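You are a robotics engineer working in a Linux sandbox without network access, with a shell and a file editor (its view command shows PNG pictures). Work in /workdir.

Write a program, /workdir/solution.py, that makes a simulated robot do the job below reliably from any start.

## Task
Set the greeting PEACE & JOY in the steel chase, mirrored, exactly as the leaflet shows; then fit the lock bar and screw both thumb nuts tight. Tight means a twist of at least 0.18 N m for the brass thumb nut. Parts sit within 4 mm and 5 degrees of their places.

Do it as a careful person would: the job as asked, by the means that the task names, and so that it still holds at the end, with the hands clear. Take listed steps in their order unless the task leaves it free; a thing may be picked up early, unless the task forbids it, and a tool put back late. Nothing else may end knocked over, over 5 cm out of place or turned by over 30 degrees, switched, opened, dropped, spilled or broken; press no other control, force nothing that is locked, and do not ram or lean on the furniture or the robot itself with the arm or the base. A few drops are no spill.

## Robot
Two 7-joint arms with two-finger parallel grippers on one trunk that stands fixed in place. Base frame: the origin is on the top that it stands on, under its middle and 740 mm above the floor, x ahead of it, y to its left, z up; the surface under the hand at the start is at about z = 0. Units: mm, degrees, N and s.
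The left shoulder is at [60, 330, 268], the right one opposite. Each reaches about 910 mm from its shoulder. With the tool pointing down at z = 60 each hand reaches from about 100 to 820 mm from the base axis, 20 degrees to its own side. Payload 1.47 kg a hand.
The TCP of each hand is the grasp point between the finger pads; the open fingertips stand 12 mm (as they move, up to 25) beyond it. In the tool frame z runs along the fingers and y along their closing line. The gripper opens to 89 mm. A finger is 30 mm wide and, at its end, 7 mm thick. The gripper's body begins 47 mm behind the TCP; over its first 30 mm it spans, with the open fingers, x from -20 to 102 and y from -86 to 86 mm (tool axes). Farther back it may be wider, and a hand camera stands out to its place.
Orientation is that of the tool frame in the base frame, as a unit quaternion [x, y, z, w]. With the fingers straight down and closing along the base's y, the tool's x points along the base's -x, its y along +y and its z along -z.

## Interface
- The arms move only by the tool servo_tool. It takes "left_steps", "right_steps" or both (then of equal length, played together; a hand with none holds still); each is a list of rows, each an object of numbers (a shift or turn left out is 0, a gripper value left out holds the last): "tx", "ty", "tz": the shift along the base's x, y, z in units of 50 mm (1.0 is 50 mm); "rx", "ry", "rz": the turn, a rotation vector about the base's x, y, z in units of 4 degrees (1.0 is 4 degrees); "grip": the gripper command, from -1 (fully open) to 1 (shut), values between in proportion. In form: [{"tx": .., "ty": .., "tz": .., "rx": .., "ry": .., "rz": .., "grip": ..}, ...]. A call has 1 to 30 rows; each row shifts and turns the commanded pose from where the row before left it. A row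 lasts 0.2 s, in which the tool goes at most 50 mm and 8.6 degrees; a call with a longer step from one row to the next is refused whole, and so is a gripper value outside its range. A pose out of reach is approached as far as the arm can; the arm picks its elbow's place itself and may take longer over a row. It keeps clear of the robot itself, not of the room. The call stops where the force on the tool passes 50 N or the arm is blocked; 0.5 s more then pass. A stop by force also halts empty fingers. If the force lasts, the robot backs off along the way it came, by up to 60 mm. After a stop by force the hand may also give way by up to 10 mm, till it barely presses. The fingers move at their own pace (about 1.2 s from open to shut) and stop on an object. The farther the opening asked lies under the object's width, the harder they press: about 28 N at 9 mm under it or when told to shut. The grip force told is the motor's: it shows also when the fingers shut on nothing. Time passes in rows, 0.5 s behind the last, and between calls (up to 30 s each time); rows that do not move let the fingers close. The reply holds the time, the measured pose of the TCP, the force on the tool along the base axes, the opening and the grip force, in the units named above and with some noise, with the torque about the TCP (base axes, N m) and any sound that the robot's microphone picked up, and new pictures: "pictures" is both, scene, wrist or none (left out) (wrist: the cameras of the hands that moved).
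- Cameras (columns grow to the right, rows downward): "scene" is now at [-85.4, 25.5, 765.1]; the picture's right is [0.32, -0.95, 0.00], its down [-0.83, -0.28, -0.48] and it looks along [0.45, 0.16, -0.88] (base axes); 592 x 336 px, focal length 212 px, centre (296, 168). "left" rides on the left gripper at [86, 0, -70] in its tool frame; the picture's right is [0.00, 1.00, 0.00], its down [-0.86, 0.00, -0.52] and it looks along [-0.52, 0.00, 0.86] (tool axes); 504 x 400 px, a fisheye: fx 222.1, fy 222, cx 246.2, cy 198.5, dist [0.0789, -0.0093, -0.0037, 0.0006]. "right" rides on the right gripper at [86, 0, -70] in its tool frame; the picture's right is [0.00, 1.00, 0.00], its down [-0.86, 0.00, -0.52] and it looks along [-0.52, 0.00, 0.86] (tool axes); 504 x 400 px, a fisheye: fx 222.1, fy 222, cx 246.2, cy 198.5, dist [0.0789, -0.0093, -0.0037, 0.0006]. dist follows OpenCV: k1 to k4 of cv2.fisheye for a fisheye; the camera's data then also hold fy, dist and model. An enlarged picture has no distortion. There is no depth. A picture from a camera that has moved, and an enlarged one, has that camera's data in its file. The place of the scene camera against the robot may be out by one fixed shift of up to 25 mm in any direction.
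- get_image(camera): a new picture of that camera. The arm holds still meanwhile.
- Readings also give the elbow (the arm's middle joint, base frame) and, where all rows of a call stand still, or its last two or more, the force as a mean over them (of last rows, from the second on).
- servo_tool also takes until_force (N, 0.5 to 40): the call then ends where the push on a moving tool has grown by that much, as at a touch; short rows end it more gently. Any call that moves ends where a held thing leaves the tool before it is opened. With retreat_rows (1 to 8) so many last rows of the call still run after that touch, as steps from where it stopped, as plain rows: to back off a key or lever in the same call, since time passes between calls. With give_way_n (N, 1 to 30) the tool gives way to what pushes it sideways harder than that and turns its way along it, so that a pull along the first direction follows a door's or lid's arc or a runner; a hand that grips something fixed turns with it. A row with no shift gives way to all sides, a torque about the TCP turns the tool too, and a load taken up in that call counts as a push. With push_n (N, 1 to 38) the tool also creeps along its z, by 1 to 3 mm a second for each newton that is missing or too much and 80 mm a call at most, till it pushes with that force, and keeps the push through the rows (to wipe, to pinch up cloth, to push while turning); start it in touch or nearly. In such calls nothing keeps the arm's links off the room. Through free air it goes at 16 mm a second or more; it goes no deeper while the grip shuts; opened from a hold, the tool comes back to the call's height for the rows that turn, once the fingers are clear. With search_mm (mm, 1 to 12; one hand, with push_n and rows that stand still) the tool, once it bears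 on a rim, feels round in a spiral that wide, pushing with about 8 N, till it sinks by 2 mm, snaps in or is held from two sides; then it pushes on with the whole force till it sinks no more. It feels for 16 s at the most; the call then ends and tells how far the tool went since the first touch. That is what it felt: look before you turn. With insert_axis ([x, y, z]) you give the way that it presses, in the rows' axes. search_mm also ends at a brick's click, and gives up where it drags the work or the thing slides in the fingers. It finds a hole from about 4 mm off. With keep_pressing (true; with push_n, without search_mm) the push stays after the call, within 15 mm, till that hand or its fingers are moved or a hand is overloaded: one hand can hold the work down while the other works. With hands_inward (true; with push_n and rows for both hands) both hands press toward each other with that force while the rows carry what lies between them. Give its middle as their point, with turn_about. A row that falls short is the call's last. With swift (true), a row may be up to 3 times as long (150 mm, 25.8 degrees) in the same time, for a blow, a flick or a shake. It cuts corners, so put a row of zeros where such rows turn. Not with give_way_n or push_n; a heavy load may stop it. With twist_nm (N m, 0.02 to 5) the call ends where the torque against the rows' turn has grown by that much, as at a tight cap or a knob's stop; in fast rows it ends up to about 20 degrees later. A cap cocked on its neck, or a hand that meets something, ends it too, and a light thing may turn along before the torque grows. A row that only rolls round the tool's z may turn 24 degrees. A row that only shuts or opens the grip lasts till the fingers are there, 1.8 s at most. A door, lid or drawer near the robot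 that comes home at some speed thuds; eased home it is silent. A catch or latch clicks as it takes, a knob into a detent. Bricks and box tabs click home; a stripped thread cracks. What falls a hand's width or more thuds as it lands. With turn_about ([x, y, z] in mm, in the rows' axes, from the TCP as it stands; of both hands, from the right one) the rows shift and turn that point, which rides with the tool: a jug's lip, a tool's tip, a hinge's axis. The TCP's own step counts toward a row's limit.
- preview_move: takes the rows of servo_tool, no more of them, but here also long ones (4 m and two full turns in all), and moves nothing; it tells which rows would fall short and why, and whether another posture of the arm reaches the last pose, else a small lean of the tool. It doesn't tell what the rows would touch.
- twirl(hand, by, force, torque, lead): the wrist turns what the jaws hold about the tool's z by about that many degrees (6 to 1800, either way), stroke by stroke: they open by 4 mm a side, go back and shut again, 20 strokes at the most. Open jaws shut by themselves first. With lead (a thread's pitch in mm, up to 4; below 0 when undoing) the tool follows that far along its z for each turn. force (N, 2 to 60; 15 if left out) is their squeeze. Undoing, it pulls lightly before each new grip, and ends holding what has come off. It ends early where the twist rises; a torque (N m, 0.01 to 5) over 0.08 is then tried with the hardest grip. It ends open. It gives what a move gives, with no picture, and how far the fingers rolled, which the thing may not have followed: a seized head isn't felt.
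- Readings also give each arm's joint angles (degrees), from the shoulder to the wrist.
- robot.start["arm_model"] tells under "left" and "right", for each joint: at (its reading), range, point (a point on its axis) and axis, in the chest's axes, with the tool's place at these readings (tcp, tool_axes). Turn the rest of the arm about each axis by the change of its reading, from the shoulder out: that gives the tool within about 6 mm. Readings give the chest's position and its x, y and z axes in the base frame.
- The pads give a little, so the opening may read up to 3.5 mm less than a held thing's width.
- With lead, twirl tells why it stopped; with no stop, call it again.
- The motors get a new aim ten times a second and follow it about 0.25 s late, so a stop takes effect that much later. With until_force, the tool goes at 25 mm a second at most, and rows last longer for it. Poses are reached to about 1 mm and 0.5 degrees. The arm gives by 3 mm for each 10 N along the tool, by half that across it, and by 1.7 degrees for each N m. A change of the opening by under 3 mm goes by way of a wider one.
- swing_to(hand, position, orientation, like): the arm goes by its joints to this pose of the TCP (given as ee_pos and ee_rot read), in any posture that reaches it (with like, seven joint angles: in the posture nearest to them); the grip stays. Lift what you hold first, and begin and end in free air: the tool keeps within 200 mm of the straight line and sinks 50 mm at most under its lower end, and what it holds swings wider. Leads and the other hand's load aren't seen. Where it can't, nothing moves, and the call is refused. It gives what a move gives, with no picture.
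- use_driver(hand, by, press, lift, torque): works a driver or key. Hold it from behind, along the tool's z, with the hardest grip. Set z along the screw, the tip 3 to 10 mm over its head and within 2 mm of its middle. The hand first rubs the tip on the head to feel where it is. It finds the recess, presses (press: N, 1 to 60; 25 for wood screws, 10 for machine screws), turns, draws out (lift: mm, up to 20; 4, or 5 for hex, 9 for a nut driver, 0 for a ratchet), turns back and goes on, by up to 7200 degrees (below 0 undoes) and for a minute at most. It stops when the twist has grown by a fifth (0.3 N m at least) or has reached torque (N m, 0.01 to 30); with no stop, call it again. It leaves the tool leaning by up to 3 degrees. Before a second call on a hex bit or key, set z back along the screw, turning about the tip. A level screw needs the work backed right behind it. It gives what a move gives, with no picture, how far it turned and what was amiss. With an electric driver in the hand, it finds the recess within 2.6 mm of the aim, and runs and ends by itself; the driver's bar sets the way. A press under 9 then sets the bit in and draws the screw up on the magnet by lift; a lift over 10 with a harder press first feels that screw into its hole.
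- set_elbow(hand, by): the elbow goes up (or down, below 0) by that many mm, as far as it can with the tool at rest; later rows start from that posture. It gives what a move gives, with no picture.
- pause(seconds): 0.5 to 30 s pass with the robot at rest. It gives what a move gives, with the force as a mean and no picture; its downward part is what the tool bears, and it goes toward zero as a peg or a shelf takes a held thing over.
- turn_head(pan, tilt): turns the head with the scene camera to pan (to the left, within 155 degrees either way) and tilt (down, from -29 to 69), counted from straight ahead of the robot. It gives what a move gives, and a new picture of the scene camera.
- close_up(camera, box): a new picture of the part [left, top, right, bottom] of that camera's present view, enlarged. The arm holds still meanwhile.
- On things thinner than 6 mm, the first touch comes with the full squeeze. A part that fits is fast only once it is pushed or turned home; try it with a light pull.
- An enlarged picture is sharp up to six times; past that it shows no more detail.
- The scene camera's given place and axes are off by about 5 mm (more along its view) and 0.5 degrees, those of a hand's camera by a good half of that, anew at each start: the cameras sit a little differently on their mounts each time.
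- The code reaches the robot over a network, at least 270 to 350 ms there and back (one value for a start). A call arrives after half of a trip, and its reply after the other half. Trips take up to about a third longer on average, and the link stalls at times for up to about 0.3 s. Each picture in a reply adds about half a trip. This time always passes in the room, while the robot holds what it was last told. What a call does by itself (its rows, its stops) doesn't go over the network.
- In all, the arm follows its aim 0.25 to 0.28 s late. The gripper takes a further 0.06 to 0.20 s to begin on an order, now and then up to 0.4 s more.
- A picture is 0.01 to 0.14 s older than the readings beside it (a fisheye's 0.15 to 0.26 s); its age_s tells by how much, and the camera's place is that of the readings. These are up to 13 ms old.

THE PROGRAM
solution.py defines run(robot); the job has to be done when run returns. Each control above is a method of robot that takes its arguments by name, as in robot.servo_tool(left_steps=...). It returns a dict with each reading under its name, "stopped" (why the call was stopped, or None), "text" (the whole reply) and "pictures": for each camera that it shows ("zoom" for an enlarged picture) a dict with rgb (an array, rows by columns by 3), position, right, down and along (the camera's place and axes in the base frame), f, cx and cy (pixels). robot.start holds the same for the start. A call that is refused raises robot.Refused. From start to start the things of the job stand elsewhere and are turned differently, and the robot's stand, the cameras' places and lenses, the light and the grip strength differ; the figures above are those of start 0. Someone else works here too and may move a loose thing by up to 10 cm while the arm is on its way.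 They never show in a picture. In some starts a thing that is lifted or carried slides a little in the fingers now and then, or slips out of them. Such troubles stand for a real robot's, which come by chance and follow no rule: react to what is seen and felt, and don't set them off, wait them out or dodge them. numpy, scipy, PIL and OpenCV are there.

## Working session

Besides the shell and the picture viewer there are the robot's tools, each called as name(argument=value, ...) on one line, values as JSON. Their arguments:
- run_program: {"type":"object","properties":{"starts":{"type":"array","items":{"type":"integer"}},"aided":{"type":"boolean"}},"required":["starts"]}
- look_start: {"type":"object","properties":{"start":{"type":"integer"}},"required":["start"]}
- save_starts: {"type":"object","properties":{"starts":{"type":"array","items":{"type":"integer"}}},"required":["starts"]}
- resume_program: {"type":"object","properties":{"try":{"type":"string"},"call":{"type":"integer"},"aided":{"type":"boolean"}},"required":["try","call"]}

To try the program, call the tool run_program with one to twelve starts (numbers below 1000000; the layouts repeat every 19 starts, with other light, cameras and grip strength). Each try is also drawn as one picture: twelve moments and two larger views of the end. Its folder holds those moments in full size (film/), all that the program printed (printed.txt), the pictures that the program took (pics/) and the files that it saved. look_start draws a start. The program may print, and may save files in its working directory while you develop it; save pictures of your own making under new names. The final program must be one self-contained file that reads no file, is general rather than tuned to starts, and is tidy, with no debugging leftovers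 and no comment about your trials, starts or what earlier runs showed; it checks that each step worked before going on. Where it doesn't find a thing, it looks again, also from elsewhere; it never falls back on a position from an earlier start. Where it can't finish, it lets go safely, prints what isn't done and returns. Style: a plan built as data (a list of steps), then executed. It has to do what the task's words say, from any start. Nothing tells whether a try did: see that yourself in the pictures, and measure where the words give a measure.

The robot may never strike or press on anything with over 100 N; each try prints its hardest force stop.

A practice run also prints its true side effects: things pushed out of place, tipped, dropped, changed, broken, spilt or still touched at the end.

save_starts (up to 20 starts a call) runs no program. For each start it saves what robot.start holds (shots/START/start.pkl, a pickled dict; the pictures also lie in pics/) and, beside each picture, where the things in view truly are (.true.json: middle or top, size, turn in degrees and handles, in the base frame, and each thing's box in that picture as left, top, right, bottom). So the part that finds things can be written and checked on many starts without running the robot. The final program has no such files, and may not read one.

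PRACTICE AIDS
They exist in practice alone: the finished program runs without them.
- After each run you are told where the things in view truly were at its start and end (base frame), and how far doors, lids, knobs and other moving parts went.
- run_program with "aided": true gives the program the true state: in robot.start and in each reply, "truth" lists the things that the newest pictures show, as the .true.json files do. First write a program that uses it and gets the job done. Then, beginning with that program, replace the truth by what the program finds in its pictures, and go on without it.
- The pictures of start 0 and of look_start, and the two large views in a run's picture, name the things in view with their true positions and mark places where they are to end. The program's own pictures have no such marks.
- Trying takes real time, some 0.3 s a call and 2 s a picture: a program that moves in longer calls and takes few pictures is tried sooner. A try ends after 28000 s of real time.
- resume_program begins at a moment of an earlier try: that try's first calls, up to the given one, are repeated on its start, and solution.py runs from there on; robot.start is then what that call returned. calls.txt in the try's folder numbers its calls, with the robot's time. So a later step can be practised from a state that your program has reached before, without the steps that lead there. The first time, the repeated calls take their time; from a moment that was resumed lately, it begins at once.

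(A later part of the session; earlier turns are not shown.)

run_program(starts=[128,129,130,131,132,133,134,135,136,137])

```text
start 128: the program ran to its end; ended at 1394 s after 763 calls; force stops 0; side effects: none; picture: runs/037_start128/film.png
truly, at the start (base frame, mm): steel type chase middle [241.0, 231.0, 16.0], turned -87.0 degrees; red star type middle [187.0, 61.0, 12.0], turned -81.0 degrees; letter e type middle [196.0, 394.0, 12.0], turned -92.0 degrees; letter c type middle [417.0, 53.0, 12.0], turned -121.0 degrees; letter a type middle [343.0, 411.0, 12.0], turned -101.0 degrees; letter e type middle [264.0, -19.0, 12.0], turned -92.0 degrees; letter p type middle [272.0, 407.0, 12.0], turned -93.0 degrees; red star type middle [497.0, 415.0, 12.0], turned -108.0 degrees; grey spacer middle [422.0, 364.0, 10.0], turned -92.0 degrees; green tree type middle [400.0, -15.0, 12.0], turned -63.0 degrees; letter y type middle [218.0, 449.0, 12.0], turned -87.0 degrees; letter o type middle [115.0, 66.0, 12.0], turned -114.0 degrees; letter j type middle [245.0, 495.0, 12.0], turned -73.0 degrees; ampersand type middle [283.0, 30.0, 12.0], turned -80.0 degrees; grey spacer middle [341.0, 43.0, 10.0], turned -78.0 degrees; alloy lock bar middle [347.0, 276.0, 6.0], turned 5.0 degrees
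truly, at the end (base frame, mm): steel type chase middle [241.0, 231.0, 16.0], turned -87.0 degrees; red star type middle [265.0, 322.0, 20.0], turned -87.0 degrees; letter e type middle [271.0, 214.0, 20.0], turned -87.0 degrees; letter c type middle [267.0, 271.0, 20.0], turned -87.0 degrees; letter a type middle [269.0, 242.0, 20.0], turned -87.0 degrees; letter e type middle [266.0, 296.0, 20.0], turned -87.0 degrees; letter p type middle [272.0, 190.0, 20.0], turned -87.0 degrees; red star type middle [273.0, 163.0, 20.0], turned -87.0 degrees; grey spacer middle [207.0, 322.0, 18.0], turned -87.0 degrees; green tree type middle [209.0, 296.0, 20.0], turned -87.0 degrees; letter y type middle [211.0, 269.0, 20.0], turned -87.0 degrees; letter o type middle [212.0, 239.0, 20.0], turned -87.0 degrees; letter j type middle [214.0, 214.0, 20.0], turned -87.0 degrees; ampersand type middle [214.0, 188.0, 20.0], turned -87.0 degrees; grey spacer middle [217.0, 158.0, 18.0], turned -87.0 degrees; alloy lock bar middle [246.0, 130.0, 14.0], turned -87.0 degrees
Done: the greeting is set and locked.

start 129: the program ran to its end; ended at 1268 s after 676 calls; force stops 0; side effects: none; picture: runs/037_start129/film.png
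truly, at the start (base frame, mm): steel type chase middle [266.0, 264.0, 16.0], turned -90.0 degrees; red star type middle [204.0, 1.0, 12.0], turned -83.0 degrees; letter e type middle [138.0, 409.0, 12.0], turned -116.0 degrees; letter c type middle [430.0, 66.0, 12.0], turned -108.0 degrees; letter a type middle [346.0, 538.0, 12.0], turned -90.0 degrees; letter e type middle [225.0, 106.0, 12.0], turned -97.0 degrees; letter p type middle [274.0, 432.0, 12.0], turned -75.0 degrees; red star type middle [416.0, 567.0, 12.0], turned -72.0 degrees; grey spacer middle [346.0, 424.0, 10.0], turned -56.0 degrees; green tree type middle [385.0, 13.0, 12.0], turned -66.0 degrees; letter y type middle [170.0, 520.0, 12.0], turned -88.0 degrees; letter o type middle [145.0, 113.0, 12.0], turned -81.0 degrees; letter j type middle [248.0, 501.0, 12.0], turned -64.0 degrees; ampersand type middle [324.0, 71.0, 12.0], turned -104.0 degrees; grey spacer middle [452.0, 155.0, 10.0], turned -52.0 degrees; alloy lock bar middle [406.0, 363.0, 6.0], turned -2.0 degrees
truly, at the end (base frame, mm): steel type chase middle [265.0, 264.0, 16.0], turned -90.0 degrees; red star type middle [295.0, 354.0, 20.0], turned -90.0 degrees; letter e type middle [294.0, 245.0, 20.0], turned -90.0 degrees; letter c type middle [294.0, 303.0, 20.0], turned -90.0 degrees; letter a type middle [294.0, 273.0, 20.0], turned -90.0 degrees; letter e type middle [294.0, 328.0, 20.0], turned -90.0 degrees; letter p type middle [294.0, 221.0, 20.0], turned -90.0 degrees; red star type middle [293.0, 194.0, 20.0], turned -90.0 degrees; grey spacer middle [236.0, 192.0, 18.0], turned -90.0 degrees; green tree type middle [238.0, 331.0, 20.0], turned -90.0 degrees; letter y type middle [237.0, 304.0,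 20.0], turned -90.0 degrees; letter o type middle [237.0, 274.0, 20.0], turned -90.0 degrees; letter j type middle [237.0, 249.0, 20.0], turned -90.0 degrees; ampersand type middle [237.0, 222.0, 20.0], turned -90.0 degrees; grey spacer middle [238.0, 356.0, 18.0], turned -90.0 degrees; alloy lock bar middle [266.0, 163.0, 14.0], turned -90.0 degrees
set E as block 2 of line 1: the E is not where it should be
Done: the greeting is set and locked.

start 130: the program ran to its end; ended at 1190 s after 670 calls; force stops 0; side effects: none; picture: runs/037_start130/film.png
truly, at the start (base frame, mm): steel type chase middle [228.0, 281.0, 16.0], turned -78.0 degrees; red star type middle [156.0, 19.0, 12.0], turned -77.0 degrees; letter e type middle [293.0, 471.0, 12.0], turned -100.0 degrees; letter c type middle [476.0, 104.0, 12.0], turned -93.0 degrees; letter a type middle [368.0, 547.0, 12.0], turned -84.0 degrees; letter e type middle [311.0, -9.0, 12.0], turned -76.0 degrees; letter p type middle [353.0, 347.0, 12.0], turned -128.0 degrees; red star type middle [349.0, 465.0, 12.0], turned -90.0 degrees; grey spacer middle [401.0, 404.0, 10.0], turned -83.0 degrees; green tree type middle [374.0, -26.0, 12.0], turned -93.0 degrees; letter y type middle [116.0, 498.0, 12.0], turned -78.0 degrees; letter o type middle [183.0, 74.0, 12.0], turned -104.0 degrees; letter j type middle [253.0, 538.0, 12.0], turned -107.0 degrees; ampersand type middle [284.0, 88.0, 12.0], turned -102.0 degrees; grey spacer middle [360.0, 67.0, 10.0], turned -80.0 degrees; alloy lock bar middle [404.0, 298.0, 6.0], turned 0.0 degrees
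truly, at the end (base frame, mm): steel type chase middle [228.0, 281.0, 16.0], turned -79.0 degrees; red star type middle [238.0, 375.0, 20.0], turned -79.0 degrees; letter e type middle [259.0, 269.0, 20.0], turned -79.0 degrees; letter c type middle [248.0, 325.0, 20.0], turned -79.0 degrees; letter a type middle [254.0, 296.0, 20.0], turned -79.0 degrees; letter e type middle [242.0, 349.0, 20.0], turned -79.0 degrees; letter p type middle [264.0, 245.0, 20.0], turned -79.0 degrees; red star type middle [269.0, 218.0, 20.0], turned -79.0 degrees; grey spacer middle [182.0, 366.0, 18.0], turned -79.0 degrees; green tree type middle [187.0, 341.0, 20.0], turned -79.0 degrees; letter y type middle [192.0, 314.0, 20.0], turned -79.0 degrees; letter o type middle [198.0, 285.0, 20.0], turned -79.0 degrees; letter j type middle [203.0, 261.0, 20.0], turned -79.0 degrees; ampersand type middle [208.0, 234.0, 20.0], turned -79.0 degrees; grey spacer middle [214.0, 205.0, 18.0], turned -79.0 degrees; alloy lock bar middle [248.0, 182.0, 14.0], turned -78.0 degrees
Done: the greeting is set and locked.

start 131: the program ran to its end; ended at 1259 s after 675 calls; force stops 0; side effects: none; picture: runs/037_start131/film.png
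truly, at the start (base frame, mm): steel type chase middle [288.0, 255.0, 16.0], turned -83.0 degrees; red star type middle [139.0, 4.0, 12.0], turned -113.0 degrees; letter e type middle [148.0, 463.0, 12.0], turned -106.0 degrees; letter c type middle [462.0, 73.0, 12.0], turned -83.0 degrees; letter a type middle [361.0, 541.0, 12.0], turned -89.0 degrees; letter e type middle [324.0, -28.0, 12.0], turned -102.0 degrees; letter p type middle [271.0, 446.0, 12.0], turned -109.0 degrees; red star type middle [422.0, 563.0, 12.0], turned -56.0 degrees; grey spacer middle [388.0, 454.0, 10.0], turned -114.0 degrees; green tree type middle [386.0, -21.0, 12.0], turned -56.0 degrees; letter y type middle [129.0, 400.0, 12.0], turned -98.0 degrees; letter o type middle [131.0, 206.0, 12.0], turned -134.0 degrees; letter j type middle [297.0, 519.0, 12.0], turned -90.0 degrees; ampersand type middle [287.0, 71.0, 12.0], turned -94.0 degrees; grey spacer middle [350.0, 92.0, 10.0], turned -81.0 degrees; alloy lock bar middle [417.0, 317.0, 6.0], turned -15.0 degrees
truly, at the end (base frame, mm): steel type chase middle [288.0, 254.0, 16.0], turned -84.0 degrees; red star type middle [306.0, 347.0, 20.0], turned -84.0 degrees; letter e type middle [318.0, 239.0, 20.0], turned -84.0 degrees; letter c type middle [312.0, 296.0, 20.0], turned -84.0 degrees; letter a type middle [314.0, 267.0, 20.0], turned -84.0 degrees; letter e type middle [309.0, 321.0, 20.0], turned -84.0 degrees; letter p type middle [321.0, 216.0, 20.0], turned -84.0 degrees; red star type middle [323.0, 188.0, 20.0], turned -84.0 degrees; grey spacer middle [268.0, 180.0, 18.0], turned -84.0 degrees; green tree type middle [252.0, 318.0, 20.0], turned -84.0 degrees; letter y type middle [255.0, 291.0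, 20.0], turned -84.0 degrees; letter o type middle [258.0, 261.0, 20.0], turned -84.0 degrees; letter j type middle [261.0, 236.0, 20.0], turned -84.0 degrees; ampersand type middle [264.0, 210.0, 20.0], turned -84.0 degrees; grey spacer middle [249.0, 343.0, 18.0], turned -84.0 degrees; alloy lock bar middle [298.0, 153.0, 14.0], turned -83.0 degrees
Done: the greeting is set and locked.

start 132: the program ran to its end; ended at 1146 s after 627 calls; force stops 0; side effects: none; picture: runs/037_start132/film.png
truly, at the start (base frame, mm): steel type chase middle [294.0, 270.0, 16.0], turned -80.0 degrees; red star type middle [165.0, 45.0, 12.0], turned -95.0 degrees; letter e type middle [274.0, 464.0, 12.0], turned -94.0 degrees; letter c type middle [416.0, 72.0, 12.0], turned -94.0 degrees; letter a type middle [358.0, 523.0, 12.0], turned -97.0 degrees; letter e type middle [247.0, -18.0, 12.0], turned -124.0 degrees; letter p type middle [335.0, 462.0, 12.0], turned -94.0 degrees; red star type middle [453.0, 552.0, 12.0], turned -99.0 degrees; grey spacer middle [402.0, 455.0, 10.0], turned -96.0 degrees; green tree type middle [374.0, -26.0, 12.0], turned -91.0 degrees; letter y type middle [201.0, 496.0, 12.0], turned -57.0 degrees; letter o type middle [228.0, 83.0, 12.0], turned -114.0 degrees; letter j type middle [230.0, 550.0, 12.0], turned -116.0 degrees; ampersand type middle [289.0, 65.0, 12.0], turned -93.0 degrees; grey spacer middle [362.0, 100.0, 10.0], turned -92.0 degrees; alloy lock bar middle [430.0, 355.0, 6.0], turned -3.0 degrees
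truly, at the end (base frame, mm): steel type chase middle [294.0, 270.0, 16.0], turned -80.0 degrees; red star type middle [306.0, 363.0, 20.0], turned -80.0 degrees; letter e type middle [324.0, 256.0, 20.0], turned -80.0 degrees; letter c type middle [315.0, 313.0, 20.0], turned -80.0 degrees; letter a type middle [320.0, 284.0, 20.0], turned -80.0 degrees; letter e type middle [311.0, 337.0, 20.0], turned -80.0 degrees; letter p type middle [329.0, 233.0, 20.0], turned -80.0 degrees; red star type middle [334.0, 206.0, 20.0], turned -80.0 degrees; grey spacer middle [278.0, 193.0, 18.0], turned -80.0 degrees; green tree type middle [254.0, 331.0, 20.0], turned -80.0 degrees; letter y type middle [259.0, 304.0, 20.0], turned -80.0 degrees; letter o type middle [264.0, 274.0, 20.0], turned -80.0 degrees; letter j type middle [268.0, 250.0, 20.0], turned -80.0 degrees; ampersand type middle [273.0, 223.0, 20.0], turned -80.0 degrees; grey spacer middle [250.0, 356.0, 18.0], turned -80.0 degrees; alloy lock bar middle [311.0, 170.0, 14.0], turned -80.0 degrees
Done: the greeting is set and locked.

start 133: the program ran to its end; ended at 1242 s after 685 calls; force stops 0; side effects: none; picture: runs/037_start133/film.png
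truly, at the start (base frame, mm): steel type chase middle [274.0, 219.0, 16.0], turned -103.0 degrees; red star type middle [145.0, -51.0, 12.0], turned -89.0 degrees; letter e type middle [201.0, 441.0, 12.0], turned -65.0 degrees; letter c type middle [443.0, 72.0, 12.0], turned -87.0 degrees; letter a type middle [345.0, 487.0, 12.0], turned -87.0 degrees; letter e type middle [266.0, -80.0, 12.0], turned -91.0 degrees; letter p type middle [279.0, 410.0, 12.0], turned -136.0 degrees; red star type middle [539.0, 364.0, 12.0], turned -92.0 degrees; grey spacer middle [364.0, 398.0, 10.0], turned -91.0 degrees; green tree type middle [358.0, -60.0, 12.0], turned -52.0 degrees; letter y type middle [145.0, 384.0, 12.0], turned -84.0 degrees; letter o type middle [172.0, 24.0, 12.0], turned -65.0 degrees; letter j type middle [267.0, 462.0, 12.0], turned -82.0 degrees; ampersand type middle [282.0, 40.0, 12.0], turned -96.0 degrees; grey spacer middle [339.0, 19.0, 10.0], turned -76.0 degrees; alloy lock bar middle [423.0, 318.0, 6.0], turned 7.0 degrees
truly, at the end (base frame, mm): steel type chase middle [274.0, 219.0, 16.0], turned -103.0 degrees; red star type middle [285.0, 144.0, 20.0], turned -103.0 degrees; letter e type middle [297.0, 195.0, 20.0], turned -103.0 degrees; letter c type middle [309.0, 251.0, 20.0], turned -103.0 degrees; letter a type middle [303.0, 222.0, 20.0], turned -103.0 degrees; letter e type middle [315.0, 275.0, 20.0], turned -103.0 degrees; letter p type middle [292.0, 171.0, 20.0], turned -103.0 degrees; red star type middle [321.0, 301.0, 20.0], turned -103.0 degrees; grey spacer middle [230.0, 155.0, 18.0], turned -103.0 degrees; green tree type middle [261.0, 291.0, 20.0], turned -103.0 degrees; letter y type middle [255.0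, 264.0, 20.0], turned -103.0 degrees; letter o type middle [248.0, 235.0, 20.0], turned -103.0 degrees; letter j type middle [242.0, 211.0, 20.0], turned -103.0 degrees; ampersand type middle [236.0, 185.0, 20.0], turned -103.0 degrees; grey spacer middle [266.0, 316.0, 18.0], turned -103.0 degrees; alloy lock bar middle [251.0, 121.0, 14.0], turned -103.0 degrees
Done: the greeting is set and locked.

start 134: the program ran to its end; ended at 1252 s after 702 calls; force stops 0; side effects: none; picture: runs/037_start134/film.png
truly, at the start (base frame, mm): steel type chase middle [242.0, 274.0, 16.0], turned -69.0 degrees; red star type middle [202.0, 12.0, 12.0], turned -109.0 degrees; letter e type middle [159.0, 448.0, 12.0], turned -87.0 degrees; letter c type middle [442.0, 43.0, 12.0], turned -75.0 degrees; letter a type middle [343.0, 559.0, 12.0], turned -107.0 degrees; letter e type middle [404.0, 104.0, 12.0], turned -117.0 degrees; letter p type middle [290.0, 452.0, 12.0], turned -75.0 degrees; red star type middle [359.0, 452.0, 12.0], turned -93.0 degrees; grey spacer middle [423.0, 451.0, 10.0], turned -61.0 degrees; green tree type middle [362.0, 45.0, 12.0], turned -82.0 degrees; letter y type middle [266.0, 561.0, 12.0], turned -86.0 degrees; letter o type middle [162.0, 99.0, 12.0], turned -103.0 degrees; letter j type middle [174.0, 514.0, 12.0], turned -80.0 degrees; ampersand type middle [274.0, 66.0, 12.0], turned -84.0 degrees; grey spacer middle [343.0, 100.0, 10.0], turned -64.0 degrees; alloy lock bar middle [390.0, 344.0, 6.0], turned 11.0 degrees
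truly, at the end (base frame, mm): steel type chase middle [242.0, 274.0, 16.0], turned -69.0 degrees; red star type middle [237.0, 369.0, 20.0], turned -69.0 degrees; letter e type middle [276.0, 267.0, 20.0], turned -69.0 degrees; letter c type middle [255.0, 321.0, 20.0], turned -69.0 degrees; letter a type middle [265.0, 293.0, 20.0], turned -69.0 degrees; letter e type middle [246.0, 344.0, 20.0], turned -69.0 degrees; letter p type middle [284.0, 245.0, 20.0], turned -69.0 degrees; red star type middle [294.0, 219.0, 20.0], turned -69.0 degrees; grey spacer middle [183.0, 350.0, 18.0], turned -69.0 degrees; green tree type middle [192.0, 326.0, 20.0], turned -69.0 degrees; letter y type middle [202.0, 301.0, 20.0], turned -69.0 degrees; letter o type middle [213.0, 273.0, 20.0], turned -69.0 degrees; letter j type middle [222.0, 250.0, 20.0], turned -69.0 degrees; ampersand type middle [231.0, 225.0, 20.0], turned -69.0 degrees; grey spacer middle [242.0, 197.0, 18.0], turned -68.0 degrees; alloy lock bar middle [279.0, 180.0, 14.0], turned -69.0 degrees
set J as block 5 of line 2: the J slipped out of the fingers
Done: the greeting is set and locked.

start 135: the program ran to its end; ended at 1072 s after 601 calls; force stops 0; side effects: none; picture: runs/037_start135/film.png
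truly, at the start (base frame, mm): steel type chase middle [252.0, 268.0, 16.0], turned -61.0 degrees; red star type middle [209.0, 68.0, 12.0], turned -68.0 degrees; letter e type middle [234.0, 463.0, 12.0], turned -103.0 degrees; letter c type middle [422.0, 42.0, 12.0], turned -77.0 degrees; letter a type middle [353.0, 512.0, 12.0], turned -45.0 degrees; letter e type middle [203.0, -9.0, 12.0], turned -78.0 degrees; letter p type middle [307.0, 449.0, 12.0], turned -115.0 degrees; red star type middle [423.0, 497.0, 12.0], turned -101.0 degrees; grey spacer middle [401.0, 440.0, 10.0], turned -92.0 degrees; green tree type middle [451.0, 112.0, 12.0], turned -114.0 degrees; letter y type middle [217.0, 560.0, 12.0], turned -72.0 degrees; letter o type middle [127.0, 80.0, 12.0], turned -66.0 degrees; letter j type middle [291.0, 495.0, 12.0], turned -82.0 degrees; ampersand type middle [282.0, 79.0, 12.0], turned -108.0 degrees; grey spacer middle [364.0, 95.0, 10.0], turned -69.0 degrees; alloy lock bar middle [428.0, 342.0, 6.0], turned 20.0 degrees
truly, at the end (base frame, mm): steel type chase middle [252.0, 268.0, 16.0], turned -61.0 degrees; red star type middle [310.0, 221.0, 20.0], turned -61.0 degrees; letter e type middle [286.0, 266.0, 20.0], turned -61.0 degrees; letter c type middle [258.0, 316.0, 20.0], turned -61.0 degrees; letter a type middle [272.0, 290.0, 20.0], turned -61.0 degrees; letter e type middle [246.0, 338.0, 20.0], turned -61.0 degrees; letter p type middle [297.0, 245.0, 20.0], turned -61.0 degrees; red star type middle [233.0, 361.0, 20.0], turned -61.0 degrees; grey spacer middle [262.0, 191.0, 18.0], turned -62.0 degrees; green tree type middle [195.0, 313.0, 20.0], turned -61.0 degrees; letter y type middle [208.0, 289.0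, 20.0], turned -61.0 degrees; letter o type middle [222.0, 263.0, 20.0], turned -61.0 degrees; letter j type middle [234.0, 241.0, 20.0], turned -61.0 degrees; ampersand type middle [247.0, 218.0, 20.0], turned -61.0 degrees; grey spacer middle [183.0, 336.0, 18.0], turned -61.0 degrees; alloy lock bar middle [301.0, 180.0, 14.0], turned -61.0 degrees
Done: the greeting is set and locked.

start 136: the program ran to its end; ended at 1144 s after 666 calls; force stops 0; side effects: none; picture: runs/037_start136/film.png
truly, at the start (base frame, mm): steel type chase middle [277.0, 220.0, 16.0], turned -106.0 degrees; red star type middle [98.0, 83.0, 12.0], turned -104.0 degrees; letter e type middle [198.0, 396.0, 12.0], turned -96.0 degrees; letter c type middle [453.0, -5.0, 12.0], turned -91.0 degrees; letter a type middle [307.0, 508.0, 12.0], turned -80.0 degrees; letter e type middle [182.0, -23.0, 12.0], turned -120.0 degrees; letter p type middle [336.0, 411.0, 12.0], turned -67.0 degrees; red star type middle [402.0, 522.0, 12.0], turned -63.0 degrees; grey spacer middle [398.0, 409.0, 10.0], turned -105.0 degrees; green tree type middle [340.0, -44.0, 12.0], turned -85.0 degrees; letter y type middle [211.0, 456.0, 12.0], turned -97.0 degrees; letter o type middle [170.0, 38.0, 12.0], turned -123.0 degrees; letter j type middle [235.0, 502.0, 12.0], turned -106.0 degrees; ampersand type middle [278.0, 28.0, 12.0], turned -103.0 degrees; grey spacer middle [361.0, 36.0, 10.0], turned -92.0 degrees; alloy lock bar middle [430.0, 297.0, 6.0], turned -13.0 degrees
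truly, at the end (base frame, mm): steel type chase middle [277.0, 221.0, 16.0], turned -106.0 degrees; red star type middle [285.0, 146.0, 20.0], turned -106.0 degrees; letter e type middle [298.0, 195.0, 20.0], turned -106.0 degrees; letter c type middle [315.0, 250.0, 20.0], turned -106.0 degrees; letter a type middle [307.0, 221.0, 20.0], turned -106.0 degrees; letter e type middle [322.0, 274.0, 20.0], turned -106.0 degrees; letter p type middle [292.0, 172.0, 20.0], turned -106.0 degrees; red star type middle [329.0, 299.0, 20.0], turned -106.0 degrees; grey spacer middle [276.0, 317.0, 18.0], turned -106.0 degrees; green tree type middle [268.0, 293.0, 20.0], turned -106.0 degrees; letter y type middle [261.0, 266.0, 20.0], turned -106.0 degrees; letter o type middle [252.0, 238.0, 20.0], turned -106.0 degrees; letter j type middle [246.0, 214.0, 20.0], turned -106.0 degrees; ampersand type middle [238.0, 188.0, 20.0], turned -106.0 degrees; grey spacer middle [230.0, 159.0, 18.0], turned -106.0 degrees; alloy lock bar middle [249.0, 124.0, 14.0], turned -106.0 degrees
Done: the greeting is set and locked.

start 137: the program ran to its end; ended at 967 s after 720 calls; force stops 0; side effects: none; picture: runs/037_start137/film.png
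truly, at the start (base frame, mm): steel type chase middle [252.0, 167.0, 16.0], turned -84.0 degrees; red star type middle [183.0, -87.0, 12.0], turned -84.0 degrees; letter e type middle [76.0, 219.0, 12.0], turned -112.0 degrees; letter c type middle [426.0, 17.0, 12.0], turned -97.0 degrees; letter a type middle [354.0, 402.0, 12.0], turned -90.0 degrees; letter e type middle [241.0, -82.0, 12.0], turned -89.0 degrees; letter p type middle [284.0, 341.0, 12.0], turned -101.0 degrees; red star type middle [425.0, 405.0, 12.0], turned -59.0 degrees; grey spacer middle [359.0, 334.0, 10.0], turned -84.0 degrees; green tree type middle [360.0, -78.0, 12.0], turned -61.0 degrees; letter y type middle [177.0, 393.0, 12.0], turned -84.0 degrees; letter o type middle [82.0, 88.0, 12.0], turned -73.0 degrees; letter j type middle [271.0, 455.0, 12.0], turned -51.0 degrees; ampersand type middle [283.0, -21.0, 12.0], turned -65.0 degrees; grey spacer middle [364.0, -2.0, 10.0], turned -110.0 degrees; alloy lock bar middle [422.0, 284.0, 6.0], turned 2.0 degrees
truly, at the end (base frame, mm): steel type chase middle [252.0, 167.0, 16.0], turned -84.0 degrees; red star type middle [183.0, -87.0, 12.0], turned -84.0 degrees; letter e type middle [140.0, 139.0, 11.0], turned 44.0 degrees; letter c type middle [276.0, 209.0, 20.0], turned -84.0 degrees; letter a type middle [279.0, 179.0, 20.0], turned -84.0 degrees; letter e type middle [273.0, 234.0, 20.0], turned -84.0 degrees; letter p type middle [284.0, 341.0, 12.0], turned -101.0 degrees; red star type middle [271.0, 260.0, 20.0], turned -84.0 degrees; grey spacer middle [359.0, 334.0, 10.0], turned -84.0 degrees; green tree type middle [360.0, -78.0, 12.0], turned -61.0 degrees; letter y type middle [177.0, 393.0, 12.0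], turned -84.0 degrees; letter o type middle [82.0, 88.0, 12.0], turned -73.0 degrees; letter j type middle [271.0, 455.0, 12.0], turned -51.0 degrees; ampersand type middle [283.0, -21.0, 12.0], turned -65.0 degrees; grey spacer middle [364.0, -2.0, 10.0], turned -110.0 degrees; alloy lock bar middle [422.0, 284.0, 6.0], turned 2.0 degrees
set C as block 3 of line 1: the C is not where it should be
set E as block 5 of line 1: the E slipped out of the fingers
find the chase and all parts: the right hand did not arrive: out of reach
Not done: stand up what has fallen; set E as block 5 of line 1; set P as block 6 of line 1; set star as block 7 of line 1; set spacer as block 1 of line 2; set tree as block 2 of line 2; set Y as block 3 of line 2; set O as block 4 of line 2; set J as block 5 of line 2; set & as block 6 of line 2; set spacer as block 7 of line 2; check both lines; put the lock bar on the studs; press the lock bar down; put the upper thumb nut on its stud; screw the upper thumb nut tight; put the lower thumb nut on its stud; screw the lower thumb nut tight; check the locked forme
```

View /workdir/runs/037_start137/film.png

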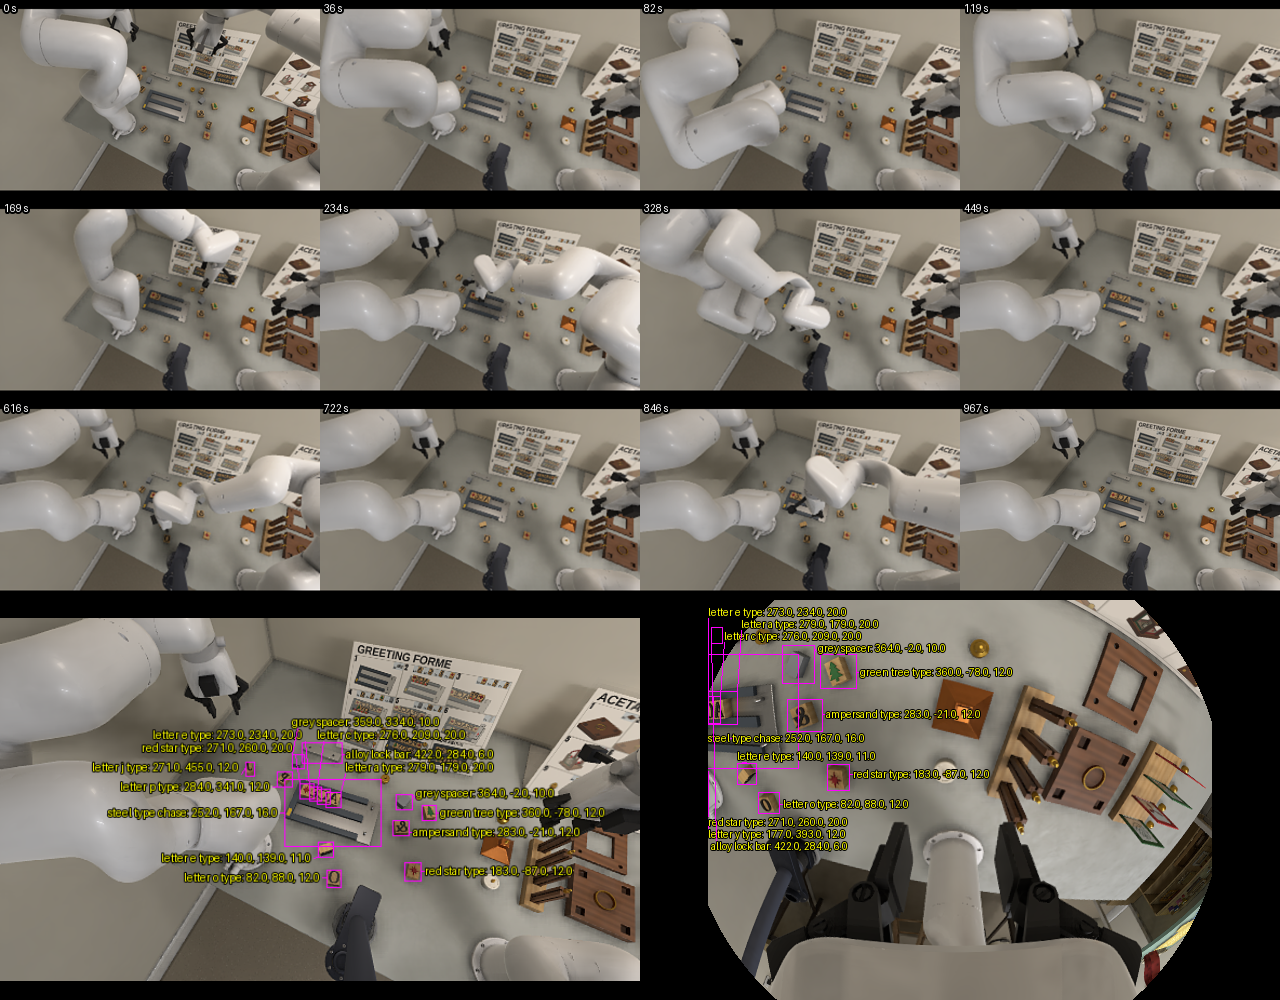

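```bash
cd /workdir; ls runs/037_start137/pics | wc -l; ls runs/037_start137/pics | tail -6; grep -n close_up runs/037_start137/calls.txt | awk '{printf "%s ", $1}' | sed 's/[0-9]*://g'; echo; cat dev/src/47_fallen.py; cat dev/mont.py; sed -n 1,200p dev/src/30_shapes.py | sed -n 60,200p
```

```text
196
757_zoom.json
757_zoom.png
762_zoom.json
762_zoom.png
772_zoom.json
772_zoom.png
8 9 12 16 20 23 34 35 38 42 45 49 53 60 65 70 78 88 94 99 109 120 125 131 136 142 148 159 163 168 178 188 192 198 209 218 224 235 241 247 258 262 267 272 285 289 301 305 309 320 333 337 349 353 357 368 381 385 397 401 405 416 429 434 447 451 455 466 479 483 496 500 504 515 528 533 545 549 553 561 577 582 594 598 602 610 626 630 643 647 651 697 701 706 716 


# ---------------------------------------------------------------------------------------------
# Vision: finding a fallen part, however it lies
# ---------------------------------------------------------------------------------------------

class Ground:
    """The heights of the known things round a point, on a grid of one millimetre."""

    def __init__(self, boxes, point, half=200):
        self.corner, sky = point[:2] - half, 1e5
        grid = np.dstack([*np.indices((2 * half, 2 * half)), np.zeros((2 * half, 2 * half))])
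        tops = [box.crossing((*point[:2], sky), grid + (*self.corner, 0)) for box in boxes]
        heights = sky * (1 - np.min([np.ones(grid.shape[:2]), *tops], axis=0))
        self.heights = cv2.erode(heights.astype(np.float32), np.ones((4, 4), np.uint8))

    def gaps(self, shape, poses):
        """How far a shape in each of the poses would have to sink to lie on the ground."""
        x, y, z = np.moveaxis(poses[:, :3, :3] @ hull(shape).T + poses[:, :3, 3:], 1, 0)
        rows, columns = (np.clip(value - low, 0, len(self.heights) - 1).astype(int)
                         for value, low in zip((x, y), self.corner))
        return (z - self.heights[rows, columns]).min(axis=1)


@lru_cache(maxsize=None)
def hull(shape):
    """Points all over a shape's surface."""
    if not shape.period:
        rings = ((8, 0), (13, 12), (13, 24), (4, 24))
        return np.float32([(*corner, z) for radius, z in rings for corner in circle(radius, 0, 12)])
    body = shape.solids[0]
    steps = [np.linspace(low, high, int((high - low) / 11) + 2)
             for low, high in zip(body.low, body.high)]
    points = np.array(list(product(*steps)))
    relief = shape.edges[shape.edges[:, 2] > body.high[2] + 1, :3][::8]
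    return np.float32([*points[body.distance(points) > -0.1], *relief])


class Evidence:
    """A view prepared for judging many poses of a part at once."""

    def __init__(self, view, boxes, point):
        self.view, self.scale = view, view.scale(point)
        rows, columns = np.indices(view.rgb.shape[:2])[:, ::2, ::2]
        pixels = np.dstack([columns, rows])
        rays = np.dstack([(pixels - view.centre) / view.focal, np.ones(rows.shape)])
        eye, sights = view.camera()[:3, 3], transform(view.camera(), rays)
        depth = np.min([box.crossing(eye, sights) for box in (*boxes, *view.fingers)], axis=0)
        self.depth = cv2.resize(np.float32(np.minimum(depth, 1e4)), view.rgb.shape[1::-1],
                                interpolation=cv2.INTER_NEAREST)
        self.edges = edge_feature(cv2.GaussianBlur(view.rgb, (0, 0), 0.8), view)
        self.warm = np.float32(cv2.blur(ink_feature(view.rgb, view)[..., 1], (3, 3)) > 0.1)

    @lru_cache(maxsize=3)
    def maps(self, blur):
        edges = cv2.GaussianBlur(self.edges, (0, 0), blur * self.scale) * blur * self.scale
        edges /= np.maximum(np.linalg.norm(edges, axis=2, keepdims=True), 0.9)
        return np.float32(np.dstack([edges, self.depth]))

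    def votes(self, kind, poses, blur):
        """For each pose, how many points of the outline are borne out and how many should show."""
        shape = SHAPES[kind]
        edges = shape.plain().edges
        edges = np.float32(edges[::max(len(edges) // 60, 1) if shape.period else 3])
        points, tangents, *faces = np.split(edges[:, :12], 4, axis=1)
        poses = np.float32(inverse(self.view.camera())) @ poses
        turns, places = poses[:, :3, :3], poses[:, :3, 3:]
        eyes = -(turns * places).sum(axis=1)
        shows, other_shows = (eyes @ face.T > (face * points).sum(axis=1) for face in faces)

        def sampled(image, where):
            x, y, z = np.moveaxis(turns @ np.float32(where).T + places, 1, 0)
            pixels = [np.float32(middle + self.view.focal * value / z)
                      for middle, value in zip(self.view.centre.tolist(), (x, y))]
            return cv2.remap(image, *pixels, cv2.INTER_NEAREST), x / z, y / z, z

        seen, x, y, z = sampled(self.maps(blur), points)
        warm = sampled(self.warm, shape.core + 0.8 * (points - shape.core))[0]
        across, down, ahead = np.moveaxis(turns @ tangents.T, 1, 0)
        across, down = across - x * ahead, down - y * ahead
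        borne = seen[..., 0] * (across ** 2 - down ** 2) - seen[..., 1] * 2 * across * down
        borne /= across ** 2 + down ** 2 + 1e-6
        borne -= 0.5 * (warm if kind in ("spacer", "bar") else 1 - warm)
        outline = (shows != other_shows) & (z < seen[..., 2] + 2)
        return np.array([(borne * outline).sum(axis=1), outline.sum(axis=1)])


def likely_poses(evidence, ground, kind, point):
    """Distinct poses in which a part could lie near a point, the best borne out first.

    Many are drawn at random; round after round the best of them are kept and scattered less.
    """
    shape, random = SHAPES[kind], np.random.default_rng()

    def scattered(poses, count, shift, tilt, yaw):
        poses = np.float32(poses)[random.integers(len(poses), size=count)]
        cores = poses[:, :3, :3] @ shape.core + poses[:, :3, 3]
        tilts = random.normal(size=(count, 3)) * (tilt, tilt, 0) * (random.random((count, 1)) < 0.7)
        yaws = random.normal(size=(count, 1)) * (0, 0, yaw)
        for turns in (tilts, yaws):
            turned = Rotation.from_rotvec(turns, degrees=True).as_matrix()
            poses[:, :3, :3] = turned @ poses[:, :3, :3]
        cores += shift * random.normal(size=(count, 3))
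        poses[:, :3, 3] = cores - poses[:, :3, :3] @ shape.core
        poses[:, 2, 3] -= ground.gaps(shape, poses)
        return poses

    def best_distinct(batches, blur, most):
        votes = np.hstack([sum(view.votes(kind, batch, blur) for view in evidence)
                           for batch in batches])
        poses = np.vstack(batches)[np.argsort(-votes[0] / (votes[1] + 20))[:10000]]
        axes = poses[:, :3, :3] * np.sqrt(shape.size)
        marks = np.c_[poses[:, :3, :3] @ shape.core + poses[:, :3, 3],
                      (axes @ axes.transpose(0, 2, 1)).reshape(-1, 9)]
        left, kept = np.ones(len(poses), bool), []
        while left.any() and len(kept) < most:
            kept.append(left.argmax())
            left &= np.linalg.norm(marks - marks[kept[-1]], axis=1) > 4
        return poses[kept]

    poses = [frame(*point) @ face @ frame(*-shape.core) for face in FACES_DOWN]
    for batches, scatter, blur, most in ((20, (22, 22, 180), 2.2, 500), (6, (3, 9, 9), 1.4, 120),
                                         (3, (1.5, 5, 5), 0.8, 30), (1, (0.8, 2.5, 2.5), 0.6, 8)):
        drawn = [scattered(poses, 20000, *scatter) for _ in range(batches)]
        poses = best_distinct(drawn, blur, most)
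    return np.float64(poses)


def find_fallen(views, kind, point, boxes):
    """The pose of a part that lies in any way on the table or on the boxes; None if not seen."""
    shape, ground = SHAPES[kind], Ground(boxes, point)
    evidence = [Evidence(view, boxes, point) for view in views]
    outline = shape.plain() if kind in GLYPHS else shape

    def resting(guesses):
        fits = (fit(views, outline, guess, FREE, hiders=boxes) for guess in guesses)
        return [(pose, agreement) for pose, agreement in fits
                if agreement > AGREED and abs(ground.gaps(shape, pose[None])[0]) < 5]

    fits = resting(likely_poses(evidence, ground, kind, point))
    pose, agreement = max(fits, key=lambda found: found[1], default=(None, 0.0))
    if agreement < CONVINCING:
        return None
    if kind in GLYPHS:
        sides = shape.solids[0].high - shape.solids[0].low
        fits = resting(pose @ shape.turned(turn) for turn in SQUARE_TURNS
                       if np.allclose(abs(turn[:3, :3]) @ sides, sides, atol=5.5))
        pose, _ = max(fits, key=lambda found: inking(views, kind, found[0], boxes) + 200 * found[1],
                      default=(None, 0.0))
    return pose
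import sys,cv2,numpy as np
out,cols,scale=sys.argv[1],int(sys.argv[2]),float(sys.argv[3])
ims=[cv2.imread(f) for f in sys.argv[4:]]
H=max(i.shape[0] for i in ims);W=max(i.shape[1] for i in ims)
ims=[cv2.copyMakeBorder(i,0,H-i.shape[0],0,W-i.shape[1],0) for i in ims]
while len(ims)%cols: ims.append(np.zeros_like(ims[0]))
m=np.vstack([np.hstack(ims[i:i+cols]) for i in range(0,len(ims),cols)])
cv2.imwrite(out,cv2.resize(m,None,fx=scale,fy=scale,interpolation=cv2.INTER_CUBIC if scale>1 else cv2.INTER_AREA))
    def middle(self):
        return np.array([0, 0, self.size[2] / 2])

    @property
    def core(self):
        """The middle of what can be gripped: a block without its glyph, a nut's head."""
        return (self.solids[0].low + self.solids[0].high) / 2

    def plain(self):
        """The shape without its glyph or holes."""
        return replace(self, edges=self.edges[self.edges[:, -1] > 0])

    def turned(self, turn):
        """A turn made about the core, as a pose in the shape's own frame."""
        return frame(*self.core) @ turn @ frame(*-self.core)

    def seen_from(self, eye):
        """Points, tangents, outward directions and contrasts of the edges that the eye sees.

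        These are the outline, where it stands out against something else, and, on a thing with no
        colour of its own, the creases within it.
        """
        points, tangents, face, other_face, contrast, bevel = np.split(
            self.edges, (3, 6, 9, 12, 15), axis=1)
        sight, outward = unit(eye - points), unit(face + other_face)
        shows, other_shows = (sight * face).sum(1) > 0, (sight * other_face).sum(1) > 0
        outline = shows != other_shows
        keep = outline | (shows & bevel.any(1) & ~contrast.any(1))
        free_sight = np.where(outline & bevel.any(1), np.inf, 1.0)
        for solid in self.solids:
            keep &= solid.crossing(eye, points, -1.0) >= free_sight
        grazed = unit(outward - sight * (outward * sight).sum(1, keepdims=True))
        points = points + bevel * outline[:, None] * (grazed - outward)
        return points[keep], tangents[keep], outward[keep], contrast[keep]


def slab(width, length, height, contrast):
    """The edges and the solid of a slightly bevelled block."""
    x, y = width / 2 - 0.2, length / 2 - 0.2
    edges = prism(rectangle(-x, -y, x, y), 0.2, height - 0.25, contrast, 2.0, BEVEL)
    return edges, [Box(frame(), (-x, -y, 0), (x, y, height))]


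def block_shape(kind):
    width = WIDTHS[kind]
    if kind == "spacer":
        edges, solids = slab(width, BLOCK_LENGTH, BLOCK_HEIGHT, UNLIKE)
        return Shape(edges, (width, BLOCK_LENGTH, BLOCK_HEIGHT), solids, BLOCK_HEIGHT, 180)
    edges, solids = slab(width, BLOCK_LENGTH, BLOCK_HEIGHT, YELLOWER)
    ink = REDDER if kind == "star" else DARKER
    relief = [prism(line, BLOCK_HEIGHT, GLYPH_TOP, ink, 1.8) for line in glyph_outlines(kind)]
    return Shape(np.vstack([edges, *relief]), (width, BLOCK_LENGTH, GLYPH_TOP), solids,
                 (BLOCK_HEIGHT + GLYPH_TOP) / 2, 180 if kind in ("O", "star") else 360)


def bar_shape():
    edges, solids = slab(*BAR_SIZE, UNLIKE)
    holes = [prism(circle(4.1, y), None, BAR_SIZE[2], UNLIKE, 1.5) for y in STUD_Y]
    top = edges[edges[:, 2] > BAR_SIZE[2] - 0.7]
    return Shape(np.vstack([top, *holes]), BAR_SIZE, solids, BAR_SIZE[2], 180)


def nut_shape():
    head = prism(circle(12.6, corners=40), 12.2, 23.7, YELLOWER, 2.0, BEVEL)
    neck = prism(circle(7.6, corners=28), 0.2, 11.0, YELLOWER, 2.0, BEVEL)
    bore = prism(circle(3.4), None, 23.7, DARKER, 1.3)
    foot = np.vstack([prism(circle(3.4), None, 0.2, DARKER, 1.3),
                      prism(circle(7.4, corners=28), None, 0.2, UNLIKE, 2.0)])
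    foot[:, [8, 11]] *= -1   # its faces look down
    solids = [Box(frame(), (-2.5, -2.5, 11.5), (2.5, 2.5, 24))]
    solids += [Box(frame(yaw=yaw), (-12.5, -3.5, 11.5), (12.5, 3.5, 24))
               for yaw in range(0, 180, 30)]
    return Shape(np.vstack([head, bore, foot, neck[neck[:, 2] < 10.9]]), NUT_SIZE, solids, 23.7, 0)


def chase_shape(contrast=DARKER):
    wall, end = WALL_X, RAIL_END_X
    half = [(-123, -64), (end, -64), (end, -47), (wall, -47), (wall, -10), (end, -10)]
    rails = prism(half + [(x, -y) for x, y in half[::-1]], BED_Z + 0.4, RAIL_Z - 0.5, contrast, 4.0)
    flush_with_bed = (rails[:, 2] < BED_Z + 1) & ((rails[:, 0] < -122) | (abs(rails[:, 1]) > 63))
    tag = prism(rectangle(-119, -58.3, -109, -36.3), None, RAIL_Z, YELLOWER, 1.5)
    solids = [Box(frame(), (-123, -64, 0), (123, 64, BED_Z)),
              Box(frame(), (-123, -64, 0), (wall, 64, RAIL_Z))]
    solids += [Box(frame(), (wall, low, 0), (end, high, RAIL_Z))
               for low, high in ((-64, -47), (-10, 10), (47, 64))]
    solids += [Box(frame(STUD_X, y), (-3, -3, 0), (3, 3, STUD_Z)) for y in STUD_Y]
    return Shape(np.vstack([rails[~flush_with_bed], tag]), (246, 128, STUD_Z), solids, RAIL_Z, 360)


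def fingers_shape(opening):
    """The outline of both fingertips as the hand's own camera sees it, in the tool frame."""
    tip, inner, edges = fingertip(opening) - 1.8, opening / 2, []
    for side in (1, -1):
        pad, back = side * inner, side * (inner + 7.25)
        for start, end, face, other_face in (
                ((13, pad, tip), (-12, pad, tip), (0, -side, 0), (0, 0, 1)),
                ((-14.5, pad, tip - 3), (-14.5, pad, tip - 28), (0, -side, 0), (-1, 0, 0)),
                ((15.5, back, tip), (15.5, back, tip - 12), (1, 0, 0), (0, side, 0)),
                ((15.5, back - side, tip), (15.5, back - 4 * side, tip), (1, 0, 0), (0, 0, 1))):
            edges.append(edge(start, end, face, other_face, DARKER, 0.7))
    return Shape(np.vstack(edges), (), [], 0, 360)


SHAPES = {kind: block_shape(kind) for kind in WIDTHS}
SHAPES.update(bar=bar_shape(), nut=nut_shape(), chase=chase_shape())
SHADED_CHASE = chase_shape(UNLIKE)   # in a shadow the bed may be darker than the rails


@dataclass(eq=False)
class Part:
    kind: str
    pose: np.ndarray

    @property
    def shape(self):
        return SHAPES[self.kind]

    @property
    def middle(self):
        return transform(self.pose, self.shape.middle)

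    @property
    def stands_on_table(self):
        return self.corners()[::2, 2].max() < 3.5

    def align_with(self, pose):
        """Of the poses in which the part looks the same, take the one nearest to a pose."""
        yaws = (0, 180) if self.shape.period == 180 else (0,)
        rolls = (0, 180) if self.kind in ("spacer", "bar") else (0,)
        alike = [self.pose @ self.shape.turned(frame(yaw=yaw, roll=roll))
                 for yaw, roll in product(yaws, rolls)]
        self.pose = min(alike, key=lambda same: np.linalg.norm(turn_between(same, pose)))

    def boxes(self):
        return [solid.at(self.pose) for solid in self.shape.solids]

    def corners(self):
        x, y, z = self.shape.size
        return transform(self.pose, list(product((-x / 2, x / 2), (-y / 2, y / 2), (0, z))))
```

```bash
cd /workdir/runs/037_start137/pics && F=$(ls *zoom.png | sed -n '38,73p'); echo $F; python3 /workdir/dev/mont.py /workdir/dev/a.png 6 0.42 $F; cd ..; sed -n '255,360p' calls.txt | awk '{printf "%s:%s:%s ", $1,int($2),substr($4,1,2)}'
```

```text
270_zoom.png 276_zoom.png 283_zoom.png 295_zoom.png 299_zoom.png 304_zoom.png 310_zoom.png 324_zoom.png 328_zoom.png 341_zoom.png 345_zoom.png 349_zoom.png 361_zoom.png 375_zoom.png 379_zoom.png 392_zoom.png 396_zoom.png 400_zoom.png 412_zoom.png 426_zoom.png 430_zoom.png 442_zoom.png 447_zoom.png 451_zoom.png 462_zoom.png 476_zoom.png 481_zoom.png 495_zoom.png 499_zoom.png 503_zoom.png 514_zoom.png 528_zoom.png 532_zoom.png 546_zoom.png 550_zoom.png 554_zoom.png
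255:345:se 256:345:pr 257:346:se 258:347:cl 259:350:se 260:350:pr 261:352:se 262:353:cl 263:354:se 264:354:pr 265:356:se 266:358:se 267:359:cl 268:360:se 269:360:pr 270:362:se 271:364:se 272:365:cl 273:375:pr 274:376:pr 275:379:pr 276:381:se 277:384:se 278:385:se 279:386:pr 280:386:pr 281:387:pr 282:389:se 283:391:se 284:393:se 285:393:cl 286:395:se 287:396:se 288:398:se 289:398:cl 290:400:se 291:403:se 292:404:se 293:404:pr 294:405:se 295:407:se 296:409:se 297:412:se 298:413:se 299:413:pr 300:415:se 301:415:cl 302:417:se 303:417:pr 304:419:se 305:420:cl 306:423:se 307:423:pr 308:424:se 309:425:cl 310:426:se 311:426:pr 312:427:pr 313:427:pr 314:427:pr 315:430:se 316:432:se 317:434:se 318:436:se 319:439:se 320:439:cl 321:441:pr 322:444:se 323:446:se 324:449:se 325:449:pr 326:450:pr 327:453:pr 328:453:pr 329:454:pr 330:456:se 331:459:se 332:460:se 333:461:cl 334:462:se 335:463:se 336:466:se 337:466:cl 338:468:se 339:470:se 340:472:se 341:472:pr 342:473:se 343:475:se 344:477:se 345:479:se 346:480:se 347:481:pr 348:482:se 349:483:cl 350:484:se 351:485:pr 352:486:se 353:487:cl 354:490:se 355:490:pr 356:491:se 357:492:cl 358:493:se 359:493:pr 360:494:pr 
```

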